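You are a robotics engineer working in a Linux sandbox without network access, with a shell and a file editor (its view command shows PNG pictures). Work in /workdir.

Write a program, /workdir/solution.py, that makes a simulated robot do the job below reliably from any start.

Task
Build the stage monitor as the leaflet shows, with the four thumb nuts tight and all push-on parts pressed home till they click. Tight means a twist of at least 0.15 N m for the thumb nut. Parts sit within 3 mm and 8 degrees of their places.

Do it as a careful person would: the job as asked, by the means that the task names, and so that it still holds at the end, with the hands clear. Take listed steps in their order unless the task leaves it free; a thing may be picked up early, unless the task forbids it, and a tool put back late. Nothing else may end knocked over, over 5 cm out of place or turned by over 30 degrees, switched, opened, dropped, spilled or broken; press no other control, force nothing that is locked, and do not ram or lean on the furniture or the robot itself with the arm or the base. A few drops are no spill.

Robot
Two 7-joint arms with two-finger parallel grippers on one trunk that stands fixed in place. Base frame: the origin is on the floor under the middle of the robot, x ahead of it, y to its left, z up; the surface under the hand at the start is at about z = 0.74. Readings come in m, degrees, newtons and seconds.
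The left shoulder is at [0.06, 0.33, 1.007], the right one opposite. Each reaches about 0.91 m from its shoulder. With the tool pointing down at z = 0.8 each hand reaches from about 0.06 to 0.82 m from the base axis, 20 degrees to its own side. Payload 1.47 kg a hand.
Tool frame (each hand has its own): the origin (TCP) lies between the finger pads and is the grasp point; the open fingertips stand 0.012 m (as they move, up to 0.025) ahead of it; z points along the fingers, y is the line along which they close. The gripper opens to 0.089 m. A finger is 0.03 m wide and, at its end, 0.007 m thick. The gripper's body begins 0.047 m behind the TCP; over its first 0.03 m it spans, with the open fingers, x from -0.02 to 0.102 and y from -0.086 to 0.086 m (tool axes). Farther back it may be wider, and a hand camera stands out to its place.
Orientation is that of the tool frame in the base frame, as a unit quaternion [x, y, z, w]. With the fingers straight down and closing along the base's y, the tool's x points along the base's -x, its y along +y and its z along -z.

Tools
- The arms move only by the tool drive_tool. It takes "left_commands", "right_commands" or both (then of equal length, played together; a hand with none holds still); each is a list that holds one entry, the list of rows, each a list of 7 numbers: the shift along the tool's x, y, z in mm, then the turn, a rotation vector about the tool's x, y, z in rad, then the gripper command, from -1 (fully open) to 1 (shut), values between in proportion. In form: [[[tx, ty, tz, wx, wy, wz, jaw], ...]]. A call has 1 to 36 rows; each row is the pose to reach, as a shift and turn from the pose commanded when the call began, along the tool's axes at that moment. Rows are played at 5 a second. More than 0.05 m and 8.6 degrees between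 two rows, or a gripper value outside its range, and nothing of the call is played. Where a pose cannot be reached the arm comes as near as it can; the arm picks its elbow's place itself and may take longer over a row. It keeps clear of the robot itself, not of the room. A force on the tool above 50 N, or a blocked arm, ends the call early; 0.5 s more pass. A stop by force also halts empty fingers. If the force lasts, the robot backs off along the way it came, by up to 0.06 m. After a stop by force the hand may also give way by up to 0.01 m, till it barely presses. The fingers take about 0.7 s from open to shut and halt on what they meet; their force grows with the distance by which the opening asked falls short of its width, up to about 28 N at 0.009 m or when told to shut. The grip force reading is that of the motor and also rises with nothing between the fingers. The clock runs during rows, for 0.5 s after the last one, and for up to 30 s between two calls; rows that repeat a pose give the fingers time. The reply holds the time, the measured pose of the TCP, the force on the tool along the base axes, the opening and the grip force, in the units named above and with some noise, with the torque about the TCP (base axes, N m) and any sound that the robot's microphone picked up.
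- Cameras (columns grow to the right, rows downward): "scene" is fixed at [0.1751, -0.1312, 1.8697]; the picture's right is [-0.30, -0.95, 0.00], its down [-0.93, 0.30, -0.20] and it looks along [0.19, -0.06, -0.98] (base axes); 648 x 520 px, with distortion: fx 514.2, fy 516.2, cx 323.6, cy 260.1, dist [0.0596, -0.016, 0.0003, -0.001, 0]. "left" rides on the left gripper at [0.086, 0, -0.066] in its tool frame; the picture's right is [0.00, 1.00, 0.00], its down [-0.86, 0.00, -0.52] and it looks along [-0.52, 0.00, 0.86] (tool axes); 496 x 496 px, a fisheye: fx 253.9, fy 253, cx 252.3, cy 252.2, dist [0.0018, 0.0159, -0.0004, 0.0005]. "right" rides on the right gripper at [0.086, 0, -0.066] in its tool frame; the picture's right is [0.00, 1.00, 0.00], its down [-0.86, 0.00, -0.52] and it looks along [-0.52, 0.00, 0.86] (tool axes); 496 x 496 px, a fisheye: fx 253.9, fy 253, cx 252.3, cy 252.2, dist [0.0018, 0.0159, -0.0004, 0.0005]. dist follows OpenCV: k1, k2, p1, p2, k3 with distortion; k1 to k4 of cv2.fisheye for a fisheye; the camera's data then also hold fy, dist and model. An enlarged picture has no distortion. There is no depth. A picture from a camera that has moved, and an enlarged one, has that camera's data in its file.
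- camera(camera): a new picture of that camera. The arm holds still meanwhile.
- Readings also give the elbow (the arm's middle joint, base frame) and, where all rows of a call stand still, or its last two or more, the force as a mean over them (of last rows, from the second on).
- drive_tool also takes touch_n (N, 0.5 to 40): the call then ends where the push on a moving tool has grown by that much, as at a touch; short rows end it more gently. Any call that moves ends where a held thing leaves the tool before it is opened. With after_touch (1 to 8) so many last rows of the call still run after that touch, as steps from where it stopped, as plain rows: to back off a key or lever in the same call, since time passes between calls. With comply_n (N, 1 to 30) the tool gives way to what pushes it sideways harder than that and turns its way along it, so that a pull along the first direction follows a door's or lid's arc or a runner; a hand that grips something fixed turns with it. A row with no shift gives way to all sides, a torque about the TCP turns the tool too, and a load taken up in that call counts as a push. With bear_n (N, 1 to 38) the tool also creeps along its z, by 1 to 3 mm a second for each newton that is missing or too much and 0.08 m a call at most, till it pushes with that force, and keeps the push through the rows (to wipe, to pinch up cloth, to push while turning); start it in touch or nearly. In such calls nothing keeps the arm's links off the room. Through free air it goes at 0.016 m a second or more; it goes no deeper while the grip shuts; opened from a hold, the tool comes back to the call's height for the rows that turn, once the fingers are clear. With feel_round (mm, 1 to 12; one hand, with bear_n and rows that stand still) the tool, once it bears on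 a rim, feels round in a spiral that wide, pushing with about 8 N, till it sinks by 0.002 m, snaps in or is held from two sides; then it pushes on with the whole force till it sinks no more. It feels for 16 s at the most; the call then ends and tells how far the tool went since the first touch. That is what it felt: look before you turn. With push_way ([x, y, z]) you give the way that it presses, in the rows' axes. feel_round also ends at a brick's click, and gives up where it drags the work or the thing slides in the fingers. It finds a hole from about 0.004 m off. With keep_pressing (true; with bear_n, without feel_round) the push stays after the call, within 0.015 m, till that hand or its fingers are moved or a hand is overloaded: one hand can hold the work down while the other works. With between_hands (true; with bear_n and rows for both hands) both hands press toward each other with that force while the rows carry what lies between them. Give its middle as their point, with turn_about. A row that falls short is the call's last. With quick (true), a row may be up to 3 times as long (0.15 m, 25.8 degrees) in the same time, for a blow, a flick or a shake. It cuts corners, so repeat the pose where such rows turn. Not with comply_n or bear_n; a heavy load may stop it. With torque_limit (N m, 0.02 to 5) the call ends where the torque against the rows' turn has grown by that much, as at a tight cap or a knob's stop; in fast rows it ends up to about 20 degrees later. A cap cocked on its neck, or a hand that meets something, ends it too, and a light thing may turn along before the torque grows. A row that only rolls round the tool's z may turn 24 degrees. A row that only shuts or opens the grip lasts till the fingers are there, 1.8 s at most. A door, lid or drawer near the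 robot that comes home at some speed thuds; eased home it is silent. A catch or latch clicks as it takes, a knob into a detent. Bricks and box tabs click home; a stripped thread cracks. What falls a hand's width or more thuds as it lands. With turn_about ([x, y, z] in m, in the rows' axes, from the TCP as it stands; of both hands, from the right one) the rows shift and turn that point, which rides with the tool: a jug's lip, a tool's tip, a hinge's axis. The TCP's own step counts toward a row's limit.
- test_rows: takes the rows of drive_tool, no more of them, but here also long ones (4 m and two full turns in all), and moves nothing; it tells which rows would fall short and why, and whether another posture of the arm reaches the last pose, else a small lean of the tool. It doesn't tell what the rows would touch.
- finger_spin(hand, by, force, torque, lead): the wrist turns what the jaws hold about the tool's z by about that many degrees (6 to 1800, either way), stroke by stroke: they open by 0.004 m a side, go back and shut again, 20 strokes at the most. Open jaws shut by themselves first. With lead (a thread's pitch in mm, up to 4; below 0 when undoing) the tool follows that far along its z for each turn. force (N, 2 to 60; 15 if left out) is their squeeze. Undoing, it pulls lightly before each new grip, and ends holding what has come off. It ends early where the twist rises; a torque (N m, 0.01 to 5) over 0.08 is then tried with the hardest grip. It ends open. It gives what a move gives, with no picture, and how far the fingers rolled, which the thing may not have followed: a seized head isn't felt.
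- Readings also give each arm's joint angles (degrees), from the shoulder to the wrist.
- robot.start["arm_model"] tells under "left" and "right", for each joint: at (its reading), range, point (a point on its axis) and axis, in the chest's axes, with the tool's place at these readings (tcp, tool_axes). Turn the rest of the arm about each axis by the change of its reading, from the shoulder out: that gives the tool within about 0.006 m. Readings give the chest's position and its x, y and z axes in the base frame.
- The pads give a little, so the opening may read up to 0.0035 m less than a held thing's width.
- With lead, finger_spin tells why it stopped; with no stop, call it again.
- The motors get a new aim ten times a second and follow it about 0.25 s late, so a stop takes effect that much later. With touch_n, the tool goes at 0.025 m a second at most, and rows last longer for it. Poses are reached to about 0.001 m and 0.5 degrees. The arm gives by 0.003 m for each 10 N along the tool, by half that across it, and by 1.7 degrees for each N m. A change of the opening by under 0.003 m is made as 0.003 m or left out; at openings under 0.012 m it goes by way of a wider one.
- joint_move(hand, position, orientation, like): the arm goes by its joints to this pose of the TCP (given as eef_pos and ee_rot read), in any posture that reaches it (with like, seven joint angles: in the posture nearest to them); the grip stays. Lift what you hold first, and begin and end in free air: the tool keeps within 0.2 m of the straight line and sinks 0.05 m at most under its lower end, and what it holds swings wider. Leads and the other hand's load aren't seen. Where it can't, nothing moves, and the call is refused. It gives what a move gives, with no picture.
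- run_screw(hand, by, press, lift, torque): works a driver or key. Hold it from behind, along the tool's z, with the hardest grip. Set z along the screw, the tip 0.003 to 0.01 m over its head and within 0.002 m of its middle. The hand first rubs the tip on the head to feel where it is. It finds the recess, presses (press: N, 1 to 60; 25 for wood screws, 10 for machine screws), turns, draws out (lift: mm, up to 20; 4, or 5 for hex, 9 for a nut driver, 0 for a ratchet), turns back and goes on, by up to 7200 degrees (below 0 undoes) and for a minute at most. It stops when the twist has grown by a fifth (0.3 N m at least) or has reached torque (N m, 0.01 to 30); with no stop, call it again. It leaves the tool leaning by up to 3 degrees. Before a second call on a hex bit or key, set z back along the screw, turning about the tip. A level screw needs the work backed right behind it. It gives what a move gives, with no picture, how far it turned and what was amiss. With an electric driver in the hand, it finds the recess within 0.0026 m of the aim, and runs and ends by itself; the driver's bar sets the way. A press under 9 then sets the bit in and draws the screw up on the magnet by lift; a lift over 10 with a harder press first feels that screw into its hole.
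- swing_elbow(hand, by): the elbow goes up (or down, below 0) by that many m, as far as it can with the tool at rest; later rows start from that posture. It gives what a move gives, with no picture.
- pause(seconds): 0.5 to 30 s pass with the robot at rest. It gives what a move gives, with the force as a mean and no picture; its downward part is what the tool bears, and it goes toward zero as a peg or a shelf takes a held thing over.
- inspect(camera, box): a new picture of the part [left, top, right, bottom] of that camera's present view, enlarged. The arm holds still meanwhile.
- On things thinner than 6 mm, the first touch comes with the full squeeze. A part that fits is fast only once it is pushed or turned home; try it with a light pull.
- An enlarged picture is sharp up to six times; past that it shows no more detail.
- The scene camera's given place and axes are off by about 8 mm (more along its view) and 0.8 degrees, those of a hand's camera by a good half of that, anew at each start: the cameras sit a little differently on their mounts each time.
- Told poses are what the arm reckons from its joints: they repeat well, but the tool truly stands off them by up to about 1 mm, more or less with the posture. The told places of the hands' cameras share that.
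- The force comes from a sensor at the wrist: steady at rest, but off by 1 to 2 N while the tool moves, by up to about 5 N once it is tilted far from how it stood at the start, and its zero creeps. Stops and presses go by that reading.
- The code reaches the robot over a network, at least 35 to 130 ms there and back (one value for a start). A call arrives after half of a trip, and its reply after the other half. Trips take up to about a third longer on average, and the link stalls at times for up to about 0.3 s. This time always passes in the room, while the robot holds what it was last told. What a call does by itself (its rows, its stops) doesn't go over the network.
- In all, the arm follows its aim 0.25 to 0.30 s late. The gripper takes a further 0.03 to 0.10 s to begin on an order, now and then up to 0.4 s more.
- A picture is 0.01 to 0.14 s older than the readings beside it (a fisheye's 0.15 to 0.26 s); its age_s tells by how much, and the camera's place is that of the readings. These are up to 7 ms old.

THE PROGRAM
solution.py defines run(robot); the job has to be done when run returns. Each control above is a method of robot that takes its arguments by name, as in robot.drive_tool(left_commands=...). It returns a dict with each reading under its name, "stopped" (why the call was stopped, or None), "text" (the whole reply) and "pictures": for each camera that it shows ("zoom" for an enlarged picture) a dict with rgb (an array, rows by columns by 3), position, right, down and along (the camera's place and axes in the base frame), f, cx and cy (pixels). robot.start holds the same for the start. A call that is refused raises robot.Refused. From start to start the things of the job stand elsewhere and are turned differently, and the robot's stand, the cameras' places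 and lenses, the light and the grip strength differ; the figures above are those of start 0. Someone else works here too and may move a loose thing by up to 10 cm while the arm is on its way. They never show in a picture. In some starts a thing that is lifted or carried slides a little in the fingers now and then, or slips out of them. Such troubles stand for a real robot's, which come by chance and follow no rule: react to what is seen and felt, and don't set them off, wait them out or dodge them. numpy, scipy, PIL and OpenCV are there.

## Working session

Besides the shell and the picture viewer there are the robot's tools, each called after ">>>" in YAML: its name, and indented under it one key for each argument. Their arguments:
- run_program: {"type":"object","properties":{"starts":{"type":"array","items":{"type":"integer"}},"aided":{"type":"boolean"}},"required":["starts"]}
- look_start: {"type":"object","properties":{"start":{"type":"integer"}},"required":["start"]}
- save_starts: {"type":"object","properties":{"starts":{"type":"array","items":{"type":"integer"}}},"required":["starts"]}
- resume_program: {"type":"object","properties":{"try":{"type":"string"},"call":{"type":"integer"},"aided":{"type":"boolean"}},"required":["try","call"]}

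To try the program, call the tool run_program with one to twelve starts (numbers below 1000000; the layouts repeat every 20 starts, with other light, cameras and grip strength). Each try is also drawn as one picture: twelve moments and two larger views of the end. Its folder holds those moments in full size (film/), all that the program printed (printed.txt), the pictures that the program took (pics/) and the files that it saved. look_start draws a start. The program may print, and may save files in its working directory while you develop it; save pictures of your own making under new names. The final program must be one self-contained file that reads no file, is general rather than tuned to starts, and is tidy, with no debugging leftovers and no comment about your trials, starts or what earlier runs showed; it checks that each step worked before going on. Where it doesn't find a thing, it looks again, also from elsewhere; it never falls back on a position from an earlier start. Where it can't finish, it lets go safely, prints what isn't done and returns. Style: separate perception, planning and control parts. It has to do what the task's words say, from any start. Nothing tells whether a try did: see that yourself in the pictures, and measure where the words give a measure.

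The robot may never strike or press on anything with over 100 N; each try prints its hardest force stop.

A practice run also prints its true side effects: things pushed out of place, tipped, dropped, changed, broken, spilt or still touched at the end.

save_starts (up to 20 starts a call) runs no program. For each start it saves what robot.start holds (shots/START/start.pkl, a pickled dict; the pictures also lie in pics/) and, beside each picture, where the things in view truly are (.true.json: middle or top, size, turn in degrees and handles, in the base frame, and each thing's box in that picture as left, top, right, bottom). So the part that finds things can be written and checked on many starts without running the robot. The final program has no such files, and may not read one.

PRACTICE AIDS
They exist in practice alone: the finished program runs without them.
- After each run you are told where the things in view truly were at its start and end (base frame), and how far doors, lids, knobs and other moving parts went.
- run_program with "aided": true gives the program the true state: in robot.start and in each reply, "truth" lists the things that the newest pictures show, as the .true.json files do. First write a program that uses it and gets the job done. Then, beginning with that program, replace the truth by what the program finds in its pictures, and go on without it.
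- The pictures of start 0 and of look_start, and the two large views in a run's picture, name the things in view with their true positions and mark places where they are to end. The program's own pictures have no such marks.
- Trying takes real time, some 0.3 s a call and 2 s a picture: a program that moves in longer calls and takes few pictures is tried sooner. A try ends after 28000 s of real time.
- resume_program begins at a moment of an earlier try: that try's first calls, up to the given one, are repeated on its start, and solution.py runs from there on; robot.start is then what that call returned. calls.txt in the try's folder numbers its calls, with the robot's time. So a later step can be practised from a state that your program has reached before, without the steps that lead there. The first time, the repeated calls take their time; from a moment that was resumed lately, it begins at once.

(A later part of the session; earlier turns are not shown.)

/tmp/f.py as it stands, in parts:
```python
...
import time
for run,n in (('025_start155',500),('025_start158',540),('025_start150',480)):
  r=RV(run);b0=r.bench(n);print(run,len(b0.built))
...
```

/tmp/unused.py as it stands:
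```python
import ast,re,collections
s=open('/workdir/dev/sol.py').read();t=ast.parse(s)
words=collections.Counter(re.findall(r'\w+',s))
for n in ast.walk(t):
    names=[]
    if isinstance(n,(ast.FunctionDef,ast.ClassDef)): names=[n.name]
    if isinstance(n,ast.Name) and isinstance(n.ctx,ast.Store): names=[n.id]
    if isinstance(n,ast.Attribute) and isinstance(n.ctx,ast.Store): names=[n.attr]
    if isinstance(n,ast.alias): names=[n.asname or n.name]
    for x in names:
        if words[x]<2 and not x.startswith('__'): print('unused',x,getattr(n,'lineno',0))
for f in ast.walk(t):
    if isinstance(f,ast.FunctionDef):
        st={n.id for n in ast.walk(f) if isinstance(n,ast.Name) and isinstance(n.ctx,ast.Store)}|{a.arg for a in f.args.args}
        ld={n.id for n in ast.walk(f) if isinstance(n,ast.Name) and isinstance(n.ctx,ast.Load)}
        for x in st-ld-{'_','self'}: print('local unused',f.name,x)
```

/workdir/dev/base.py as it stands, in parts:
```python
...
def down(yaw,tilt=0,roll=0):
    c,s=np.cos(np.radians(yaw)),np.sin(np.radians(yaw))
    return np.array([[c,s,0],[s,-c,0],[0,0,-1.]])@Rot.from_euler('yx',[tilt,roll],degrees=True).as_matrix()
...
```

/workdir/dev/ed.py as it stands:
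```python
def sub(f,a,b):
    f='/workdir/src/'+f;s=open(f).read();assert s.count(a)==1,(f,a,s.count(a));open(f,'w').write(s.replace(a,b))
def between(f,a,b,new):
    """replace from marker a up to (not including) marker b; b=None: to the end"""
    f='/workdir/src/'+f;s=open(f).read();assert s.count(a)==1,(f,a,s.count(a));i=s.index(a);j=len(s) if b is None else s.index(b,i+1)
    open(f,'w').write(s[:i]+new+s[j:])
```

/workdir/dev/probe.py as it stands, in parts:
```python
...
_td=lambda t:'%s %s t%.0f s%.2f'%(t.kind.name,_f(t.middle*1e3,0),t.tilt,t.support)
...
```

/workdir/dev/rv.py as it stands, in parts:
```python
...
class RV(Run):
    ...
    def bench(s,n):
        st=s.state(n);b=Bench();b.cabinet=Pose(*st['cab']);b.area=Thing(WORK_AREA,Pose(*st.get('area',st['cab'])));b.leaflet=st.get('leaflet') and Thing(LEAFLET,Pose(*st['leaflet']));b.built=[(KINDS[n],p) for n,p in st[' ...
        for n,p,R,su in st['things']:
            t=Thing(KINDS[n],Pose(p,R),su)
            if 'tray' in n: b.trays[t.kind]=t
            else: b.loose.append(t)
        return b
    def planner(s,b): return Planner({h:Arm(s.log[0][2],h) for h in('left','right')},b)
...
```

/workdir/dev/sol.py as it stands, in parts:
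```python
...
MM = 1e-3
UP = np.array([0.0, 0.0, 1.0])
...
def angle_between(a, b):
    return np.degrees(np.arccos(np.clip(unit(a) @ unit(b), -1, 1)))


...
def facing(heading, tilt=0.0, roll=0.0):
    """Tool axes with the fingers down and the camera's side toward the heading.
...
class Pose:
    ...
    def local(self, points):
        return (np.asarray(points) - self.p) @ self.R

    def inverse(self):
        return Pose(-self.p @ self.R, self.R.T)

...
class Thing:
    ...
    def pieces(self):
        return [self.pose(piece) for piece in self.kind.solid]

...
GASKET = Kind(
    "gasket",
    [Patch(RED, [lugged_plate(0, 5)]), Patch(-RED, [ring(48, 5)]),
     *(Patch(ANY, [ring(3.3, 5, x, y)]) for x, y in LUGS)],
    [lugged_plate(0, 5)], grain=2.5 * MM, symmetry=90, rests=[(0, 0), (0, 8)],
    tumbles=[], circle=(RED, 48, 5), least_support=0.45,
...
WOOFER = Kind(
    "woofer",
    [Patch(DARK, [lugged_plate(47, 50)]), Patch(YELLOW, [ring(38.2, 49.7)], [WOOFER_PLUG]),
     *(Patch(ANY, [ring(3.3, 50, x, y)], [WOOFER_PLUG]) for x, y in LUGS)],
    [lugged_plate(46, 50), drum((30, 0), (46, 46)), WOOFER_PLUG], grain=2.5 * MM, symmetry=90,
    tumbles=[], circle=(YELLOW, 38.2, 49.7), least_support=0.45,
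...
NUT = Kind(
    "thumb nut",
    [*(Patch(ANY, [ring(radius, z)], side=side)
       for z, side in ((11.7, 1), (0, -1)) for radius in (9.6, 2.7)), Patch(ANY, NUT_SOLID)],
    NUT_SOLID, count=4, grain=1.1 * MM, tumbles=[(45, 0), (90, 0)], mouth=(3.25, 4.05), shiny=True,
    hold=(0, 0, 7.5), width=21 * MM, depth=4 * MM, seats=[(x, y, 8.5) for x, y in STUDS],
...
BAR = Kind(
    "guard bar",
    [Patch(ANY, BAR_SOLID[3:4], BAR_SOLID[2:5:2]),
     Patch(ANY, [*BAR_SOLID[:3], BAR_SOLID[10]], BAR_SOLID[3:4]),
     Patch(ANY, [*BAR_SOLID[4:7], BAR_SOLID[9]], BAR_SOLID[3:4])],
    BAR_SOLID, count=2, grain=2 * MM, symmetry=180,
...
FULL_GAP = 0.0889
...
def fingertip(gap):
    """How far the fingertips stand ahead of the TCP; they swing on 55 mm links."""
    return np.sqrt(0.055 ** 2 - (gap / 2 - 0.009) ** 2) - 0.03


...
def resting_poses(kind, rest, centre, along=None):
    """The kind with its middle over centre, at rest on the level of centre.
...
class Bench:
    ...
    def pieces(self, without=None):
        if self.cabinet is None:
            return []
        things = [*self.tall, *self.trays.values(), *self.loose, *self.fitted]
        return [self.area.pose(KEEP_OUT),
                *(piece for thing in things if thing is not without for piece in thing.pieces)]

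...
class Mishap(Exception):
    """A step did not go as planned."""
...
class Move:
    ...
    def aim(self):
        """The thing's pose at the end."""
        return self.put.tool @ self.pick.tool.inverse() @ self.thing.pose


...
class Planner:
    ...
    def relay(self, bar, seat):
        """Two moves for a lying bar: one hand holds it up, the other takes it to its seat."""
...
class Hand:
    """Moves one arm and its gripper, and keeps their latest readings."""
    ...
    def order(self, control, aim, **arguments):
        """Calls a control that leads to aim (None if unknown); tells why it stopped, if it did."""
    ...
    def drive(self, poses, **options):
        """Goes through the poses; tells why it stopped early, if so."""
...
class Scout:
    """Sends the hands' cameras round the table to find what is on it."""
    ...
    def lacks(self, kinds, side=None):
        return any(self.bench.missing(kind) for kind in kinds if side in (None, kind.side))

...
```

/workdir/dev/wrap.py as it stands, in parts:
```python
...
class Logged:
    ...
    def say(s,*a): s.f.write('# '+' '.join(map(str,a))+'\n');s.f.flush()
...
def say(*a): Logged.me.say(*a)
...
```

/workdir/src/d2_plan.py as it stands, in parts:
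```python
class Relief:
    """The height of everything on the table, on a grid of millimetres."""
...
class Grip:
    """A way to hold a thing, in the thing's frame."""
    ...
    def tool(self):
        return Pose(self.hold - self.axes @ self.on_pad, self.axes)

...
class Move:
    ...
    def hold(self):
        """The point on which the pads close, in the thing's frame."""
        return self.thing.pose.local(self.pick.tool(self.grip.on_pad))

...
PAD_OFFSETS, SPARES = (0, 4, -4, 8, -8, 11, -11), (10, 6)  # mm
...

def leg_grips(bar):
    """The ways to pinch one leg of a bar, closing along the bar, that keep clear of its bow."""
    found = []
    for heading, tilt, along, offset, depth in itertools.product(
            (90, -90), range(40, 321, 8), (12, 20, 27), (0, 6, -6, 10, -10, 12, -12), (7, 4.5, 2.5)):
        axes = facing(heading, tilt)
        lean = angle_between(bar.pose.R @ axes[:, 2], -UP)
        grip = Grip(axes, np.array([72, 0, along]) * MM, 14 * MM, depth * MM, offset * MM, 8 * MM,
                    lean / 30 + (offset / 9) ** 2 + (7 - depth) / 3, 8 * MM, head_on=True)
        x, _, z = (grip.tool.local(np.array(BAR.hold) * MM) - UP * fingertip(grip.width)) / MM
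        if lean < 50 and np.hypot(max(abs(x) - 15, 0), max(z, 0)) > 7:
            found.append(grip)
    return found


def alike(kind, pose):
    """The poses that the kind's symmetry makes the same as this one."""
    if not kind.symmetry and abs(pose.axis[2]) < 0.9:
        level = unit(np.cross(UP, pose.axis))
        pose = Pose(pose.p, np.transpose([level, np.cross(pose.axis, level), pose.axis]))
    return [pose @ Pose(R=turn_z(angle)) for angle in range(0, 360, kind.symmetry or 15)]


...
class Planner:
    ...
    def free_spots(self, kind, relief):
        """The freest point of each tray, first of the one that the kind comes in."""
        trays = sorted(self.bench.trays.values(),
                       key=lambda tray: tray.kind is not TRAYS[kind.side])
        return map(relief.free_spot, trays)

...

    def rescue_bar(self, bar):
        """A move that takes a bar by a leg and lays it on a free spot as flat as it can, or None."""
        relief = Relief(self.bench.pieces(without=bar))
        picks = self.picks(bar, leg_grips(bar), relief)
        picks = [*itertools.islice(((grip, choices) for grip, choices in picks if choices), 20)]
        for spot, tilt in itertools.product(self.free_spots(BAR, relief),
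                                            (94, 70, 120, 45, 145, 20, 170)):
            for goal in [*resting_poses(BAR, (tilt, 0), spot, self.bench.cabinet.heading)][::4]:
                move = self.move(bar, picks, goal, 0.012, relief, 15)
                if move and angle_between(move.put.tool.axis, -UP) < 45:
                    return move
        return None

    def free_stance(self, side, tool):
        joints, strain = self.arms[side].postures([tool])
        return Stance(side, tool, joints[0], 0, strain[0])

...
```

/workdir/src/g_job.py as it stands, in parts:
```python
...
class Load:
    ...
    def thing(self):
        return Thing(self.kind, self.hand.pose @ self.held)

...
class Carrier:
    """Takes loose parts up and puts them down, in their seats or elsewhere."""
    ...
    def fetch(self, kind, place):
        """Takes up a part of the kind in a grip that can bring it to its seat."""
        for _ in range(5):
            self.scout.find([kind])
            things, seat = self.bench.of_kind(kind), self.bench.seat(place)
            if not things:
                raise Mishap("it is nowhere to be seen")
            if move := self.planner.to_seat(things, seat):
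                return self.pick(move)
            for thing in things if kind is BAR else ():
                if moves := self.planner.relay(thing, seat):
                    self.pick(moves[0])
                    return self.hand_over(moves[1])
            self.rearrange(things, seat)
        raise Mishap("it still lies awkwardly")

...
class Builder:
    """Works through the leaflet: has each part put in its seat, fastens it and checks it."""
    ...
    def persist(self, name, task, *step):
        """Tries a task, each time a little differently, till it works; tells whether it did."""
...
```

```bash
cd /workdir; cat > /tmp/e.py <<'E'
from ed import *
between('d2_plan.py','def leg_grips','def alike','''BAR_TILTS = (94, 70, 120, 45, 145, 20, 170)  # at which a bar may be laid down; the flattest first


def bow_grips():
    """The ways to take a bar by its bow in which upright fingers can lay it down."""
    return [Grip(facing(heading, roll=side * tilt), np.array([along, 0, BAR.hold[2]]) * MM,
                 BAR.width, depth * MM, 0, spare * MM, (7 - depth) / 3 + (10 - spare) * 0.2)
            for heading, side, tilt, along, depth, spare in itertools.product(
                (0, 180), (1, -1), BAR_TILTS, (10, 40), (7, 3), SPARES)]


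def leg_grips():
    """The ways to pinch one leg of a bar, closing along the bar, that keep clear of its bow."""
    def clears_bow(grip):
        x, _, z = (grip.tool.local(np.array(BAR.hold) * MM) - UP * fingertip(grip.width)) / MM
        return np.hypot(max(abs(x) - 15, 0), max(z, 0)) > 7

    ways = [Grip(facing(heading, tilt), np.array([72, 0, along]) * MM, 14 * MM, depth * MM,
                 offset * MM, 8 * MM, 0.5 + (offset / 9) ** 2 + (7 - depth) / 3, give=8 * MM)
            for heading, tilt, along, offset, depth in itertools.product(
                (90, -90), range(40, 321, 8), (12, 20, 27), (0, 6, -6, 10, -10, 12, -12),
                (7, 4.5, 2.5))]
    return list(filter(clears_bow, ways))


''')
between('d2_plan.py','    def rescue_bar','    def free_stance','''    def rescue_bar(self, bar):
        """A move that takes a bar in any way and lays it on a free spot, flat if it can; or None."""
        relief = Relief(self.bench.pieces(without=bar))
        ways = [replace(grip, cost=grip.cost + lean / 30, head_on=True)
                for grip in bow_grips() + leg_grips()
                if (lean := angle_between(bar.pose.R @ grip.tool.axis, -UP)) < 50]
        picks = ((grip, choices) for grip, choices in self.picks(bar, ways, relief) if choices)
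        picks = list(itertools.islice(picks, 20))
        for spot, tilt in itertools.product(self.free_spots(BAR, relief), BAR_TILTS):
            for goal in list(resting_poses(BAR, (tilt, 0), spot, self.bench.cabinet.heading))[::4]:
                move = self.move(bar, picks, goal, 0.012, relief, 15)
                if move and angle_between(move.put.tool.axis, -UP) < 45:
                    return move
        return None

''')
E
dev/py /tmp/e.py; dev/build.sh dev/probe.py; sed -i "s/,('025_start150',480)//" /tmp/f.py; dev/py /tmp/f.py
```

```text
025_start155 10
180 0 bow [158. -95.] relay False 2.0s ('left', 'c3.8 g2.7 p1.0', 12, -0.012, 7.0, -0.21, 90, 0.39, 88, 'lift0.0', ([39, 342, -75], 145))
195 0 bow [166. -95.] relay False 1.4s ('left', 'c4.1 g2.4 p1.0', 20, -0.012, 7.0, -0.09, 90, -0.64, -90, 'lift0.0', ([39, 342, -81], 120))
215 0 bow [176. -84.] relay False 0.7s ('left', 'c3.2 g2.0 p0.3', 20, -0.01, 7.0, -0.16, 90, -0.67, -90, 'lift2.9', ([39, 342, -89], 94))
240 0 bow [188. -83.] relay False 0.7s ('left', 'c5.0 g1.2 p3.0', 12, -0.006, 7.0, -0.14, 90, -0.31, -90, 'lift3.2', ([39, 342, -89], 94))
265 0 bow [192. -83.] relay False 0.7s ('left', 'c4.1 g2.7 p1.0', 12, -0.006, 2.5, -0.12, 90, 0.1, -90, 'lift0.0', ([39, 342, -89], 94))
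290 0 bow [190. -79.] relay False 0.6s None
5 0 bow [156. -59.] relay False 0.7s ('left', 'c6.5 g5.3 p1.0', 20, 0.012, 2.5, -0.57, -90, 0.5, -90, 'lift0.0', ([39, 342, -84], 70))
15 0 bow [156. -60.] relay False 0.5s None
25 0 bow [156. -62.] relay False 0.6s ('left', 'c5.3 g4.5 p0.6', 27, -0.012, 2.5, -0.39, 90, 0.37, 90, 'lift0.0', ([39, 342, -84], 70))
40 0 bow [156. -55.] relay False 0.6s ('left', 'c3.2 g1.7 p0.3', 20, -0.006, 7.0, -0.41, 90, 0.5, 90, 'lift11.9', ([39, 342, -89], 94))
60 0 bow [156. -66.] relay False 0.6s ('left', 'c3.3 g2.6 p0.0', 20, -0.006, 2.5, -0.07, 90, 0.5, 90, 'lift8.0', ([39, 342, -89], 94))
80 0 bow [156. -72.] relay False 0.6s ('left', 'c2.5 g1.8 p0.0', 20, -0.006, 4.5, -0.0, 90, 0.24, 90, 'lift7.8', ([39, 342, -89], 94))
95 0 bow [156. -82.] relay False 0.6s ('left', 'c6.8 g2.7 p3.7', 12, -0.006, 2.5, 0.12, 90, 0.1, 90, 'lift4.2', ([39, 342, -89], 94))
110 0 bow [156. -91.] relay False 0.6s ('left', 'c6.3 g2.6 p3.0', 12, -0.006, 4.5, -0.44, -90, -0.65, -76, 'lift3.1', ([39, 342, -89], 94))
125 0 bow [156. -95.] relay False 0.8s ('left', 'c3.2 g1.3 p0.3', 12, 0.006, 7.0, -0.19, 90, -0.65, 104, 'lift5.0', ([39, 342, -89], 94))
95 0.01 bow [166. -77.] relay False 0.5s ('left', 'c1.9 g1.4 p0.0', 12, 0.0, 4.5, -0.02, 90, -0.03, 90, 'lift5.8', ([39, 342, -89], 94))
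110 0.01 bow [166. -85.] relay False 0.5s ('left', 'c5.0 g1.5 p0.3', 12, 0.0, 4.5, 0.1, 90, -0.17, 104, 'lift0.8', ([39, 342, -89], 94))
270 0.01 bow [202. -77.] relay False 0.5s ('left', 'c1.9 g0.8 p0.3', 12, 0.0, 7.0, -0.17, 90, 0.24, -90, 'lift4.2', ([39, 342, -89], 94))
290 0.01 bow [200. -75.] relay False 0.6s ('left', 'c3.6 g2.6 p0.5', 20, 0.006, 2.5, -0.1, 90, 0.5, -90, 'lift1.0', ([39, 342, -89], 94))
025_start158 10
180 0 bow [158. -84.] relay False 1.5s ('left', 'c3.9 g2.4 p1.0', 12, -0.012, 7.0, -0.07, 91, -0.63, 90, 'lift2.6', ([31, 317, -75], 145))
195 0 bow [166. -83.] relay False 1.1s ('left', 'c7.4 g2.7 p3.7', 20, -0.01, 7.0, -0.48, 91, 0.67, 88, 'lift2.9', ([31, 317, -89], 94))
215 0 bow [176. -87.] relay False 0.7s ('left', 'c4.6 g2.0 p1.0', 20, -0.01, 7.0, -0.16, 91, -0.67, -90, 'lift10.9', ([31, 317, -89], 94))
240 0 bow [188. -76.] relay False 0.5s ('left', 'c1.5 g0.9 p0.0', 41, 0, 7.0, -0.44, 1, 0.0, -180, 'lift2.9', ([31, 317, -89], 94))
265 0 bow [192. -76.] relay False 0.6s ('left', 'c6.4 g2.0 p3.3', 12, -0.006, 4.5, -0.12, 91, 0.1, -90, 'lift8.4', ([31, 317, -89], 94))
290 0 bow [190. -71.] relay False 0.5s ('left', 'c1.2 g0.8 p0.0', 41, 0, 7.0, -0.42, 1, -0.0, 180, 'lift0.0', ([31, 317, -77], 45))
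5 0 bow [156. -47.] relay False 1.0s ('left', 'c7.7 g4.4 p3.0', 20, 0.01, 2.5, -0.57, -89, 0.5, -90, 'lift0.0', ([31, 317, -84], 70))
15 0 bow [156. -48.] relay False 0.6s ('left', 'c7.0 g3.4 p3.0', 20, 0.006, 4.5, -0.75, -89, 0.5, -90, 'lift2.7', ([31, 317, -89], 94))
25 0 bow [156. -51.] relay False 0.9s ('left', 'c6.0 g4.1 p1.6', 27, -0.01, 4.5, -0.73, 91, 0.36, 104, 'lift0.8', ([31, 317, -89], 94))
40 0 bow [156. -61.] relay False 1.1s ('left', 'c3.7 g3.2 p0.3', 20, -0.01, 2.5, -0.0, 91, 0.5, 90, 'lift0.0', ([31, 317, -84], 70))
60 0 bow [156. -73.] relay False 0.6s None
80 0 bow [156. -80.] relay False 0.7s None
95 0 bow [156. -84.] relay False 1.0s ('left', 'c10.0 g5.1 p3.7', 20, 0.012, 2.5, -0.66, 91, -0.28, 90, 'lift0.0', ([31, 317, -81], 120))
110 0 bow [156. -85.] relay False 0.6s ('left', 'c5.6 g2.0 p3.0', 12, -0.006, 4.5, 0.1, 91, -0.17, 90, 'lift1.8', ([31, 317, -89], 94))
125 0 bow [156. -85.] relay False 0.7s ('left', 'c1.7 g0.6 p0.0', 12, 0.0, 7.0, -0.05, 91, -0.54, 104, 'lift7.9', ([31, 317, -89], 94))
95 0.01 bow [166. -83.] relay False 0.7s None
110 0.01 bow [166. -83.] relay False 0.6s ('left', 'c2.0 g1.5 p0.3', 12, 0.0, 4.5, 0.1, 91, -0.17, 90, 'lift0.8', ([31, 317, -89], 94))
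270 0.01 bow [202. -76.] relay False 0.5s ('left', 'c4.2 g1.8 p1.2', 12, -0.006, 4.5, -0.03, 91, 0.1, -90, 'lift8.4', ([31, 317, -89], 94))
290 0.01 bow [200. -72.] relay False 0.6s ('left', 'c1.2 g0.8 p0.0', 41, 0, 7.0, -0.42, 1, -0.0, 180, 'lift0.0', ([31, 317, -77], 45))
```

```bash
cd /workdir; cat > /tmp/e.py <<'E'
from ed import *
sub('g_job.py','''            for thing in things if kind is BAR else ():
                if moves := self.planner.relay(thing, seat):
''','''            for thing in things if kind is BAR else ():
                if 60 < thing.tilt < 120 and (moves := self.planner.relay(thing, seat)):
''')
E
dev/py /tmp/e.py; cat > dev/drop_bar.py <<'E'

# ---------------------------------------------------------------- dev: forced drops of bars
_B=dict(armed=False,n=Counter(),rng=None)
_insert=Carrier.insert
def _insert2(c,place):
    if _B['rng'] is None: _B['rng']=np.random.default_rng(int(abs(Logged.me.start['left_eef_pos'][0]*1e4+Logged.me.start['right_eef_pos'][1]*1e7)))
    if c.load.kind is BAR and _B['n'][place]<NDROP and _tm.time()-Logged.me.w0<WALL-600:
        _B['n'][place]+=1;_B['armed']=c
    return _insert(c,place)
Carrier.insert=_insert2
_follow=Hand.follow
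def _follow2(h,poses):
    c,_B['armed']=_B['armed'],False
    if not c: return _follow(h,poses)
    load,rng=c.load,_B['rng'];ys=np.array([c.bench.cabinet.local((p@load.held)(BAR.middle))[1] for p in poses])
    y=rng.uniform(.155,.2) if rng.random()<.55 else rng.uniform(.05,.155)
    cut=min(int(np.argmin(abs(ys-y)))+1,len(poses)-1);cut=max(cut,3);poses=poses[:cut+1]
    steps=[h.aim.inverse()@p for p in poses];jaw=float(np.clip(1-2*(load.move.grip.width+.006)/FULL_GAP,-1,1))
    rows=[[*(s.p/MM).tolist(),*Rotation.from_matrix(s.R).as_rotvec().tolist(),1. if i<cut-1 else jaw] for i,s in enumerate(steps)]
    h.order('drive_tool',poses[-1],**{h.side+'_commands':[rows]})
    h.drive([h.aim]*2)
    say('DROPPED',_td(load.thing),'row',cut,'y %.0f'%(y*1e3),'gap %.1f'%(h.gap*1e3))
    raise Mishap('dropped on purpose')
Hand.follow=_follow2
def _build(s):
    if not s.persist("looking round",s.scout.get_bearings): return
    for step in [st for st in s.to_do if st[0] in PLAN]:
        if _tm.time()-Logged.me.w0>WALL: return say('OUT OF TIME')
        t=Logged.me.t
        if s.persist(step[0].name,s.fit,*step): s.to_do.remove(step);say('STEP OK',step[0].name,'%.0f'%(Logged.me.t-t))
        else: return say('STEP FAILED',step[0].name,'%.0f'%(Logged.me.t-t))
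Builder.build=_build
_search=Scout.search
def _search2(s,*a,**k):
    if _tm.time()-Logged.me.w0>WALL+200: Scout.MOST_VAIN_ROUNDS=0;raise Mishap('out of time')
    return _search(s,*a,**k)
Scout.search=_search2
_all=Scout.look_all_round
def _all2(s,kinds):
    if s.bench.built and s.lacks(kinds): say('ALL ROUND')
    return _all(s,kinds)
Scout.look_all_round=_all2
E
cat > /tmp/x.py <<'E'
Builder.TRIES=10;WALL=3600;NDROP=2;Scout.MOST_VAIN_ROUNDS=2
PLAN=[GASKET,WOOFER,NUT,BAR]
E
dev/build.sh dev/probe.py dev/drop_bar.py /tmp/x.py; dev/py /tmp/unused.py; awk 'length>100{print FILENAME": "FNR}' src/*
```

```text
src/d2_plan.py: 343
```

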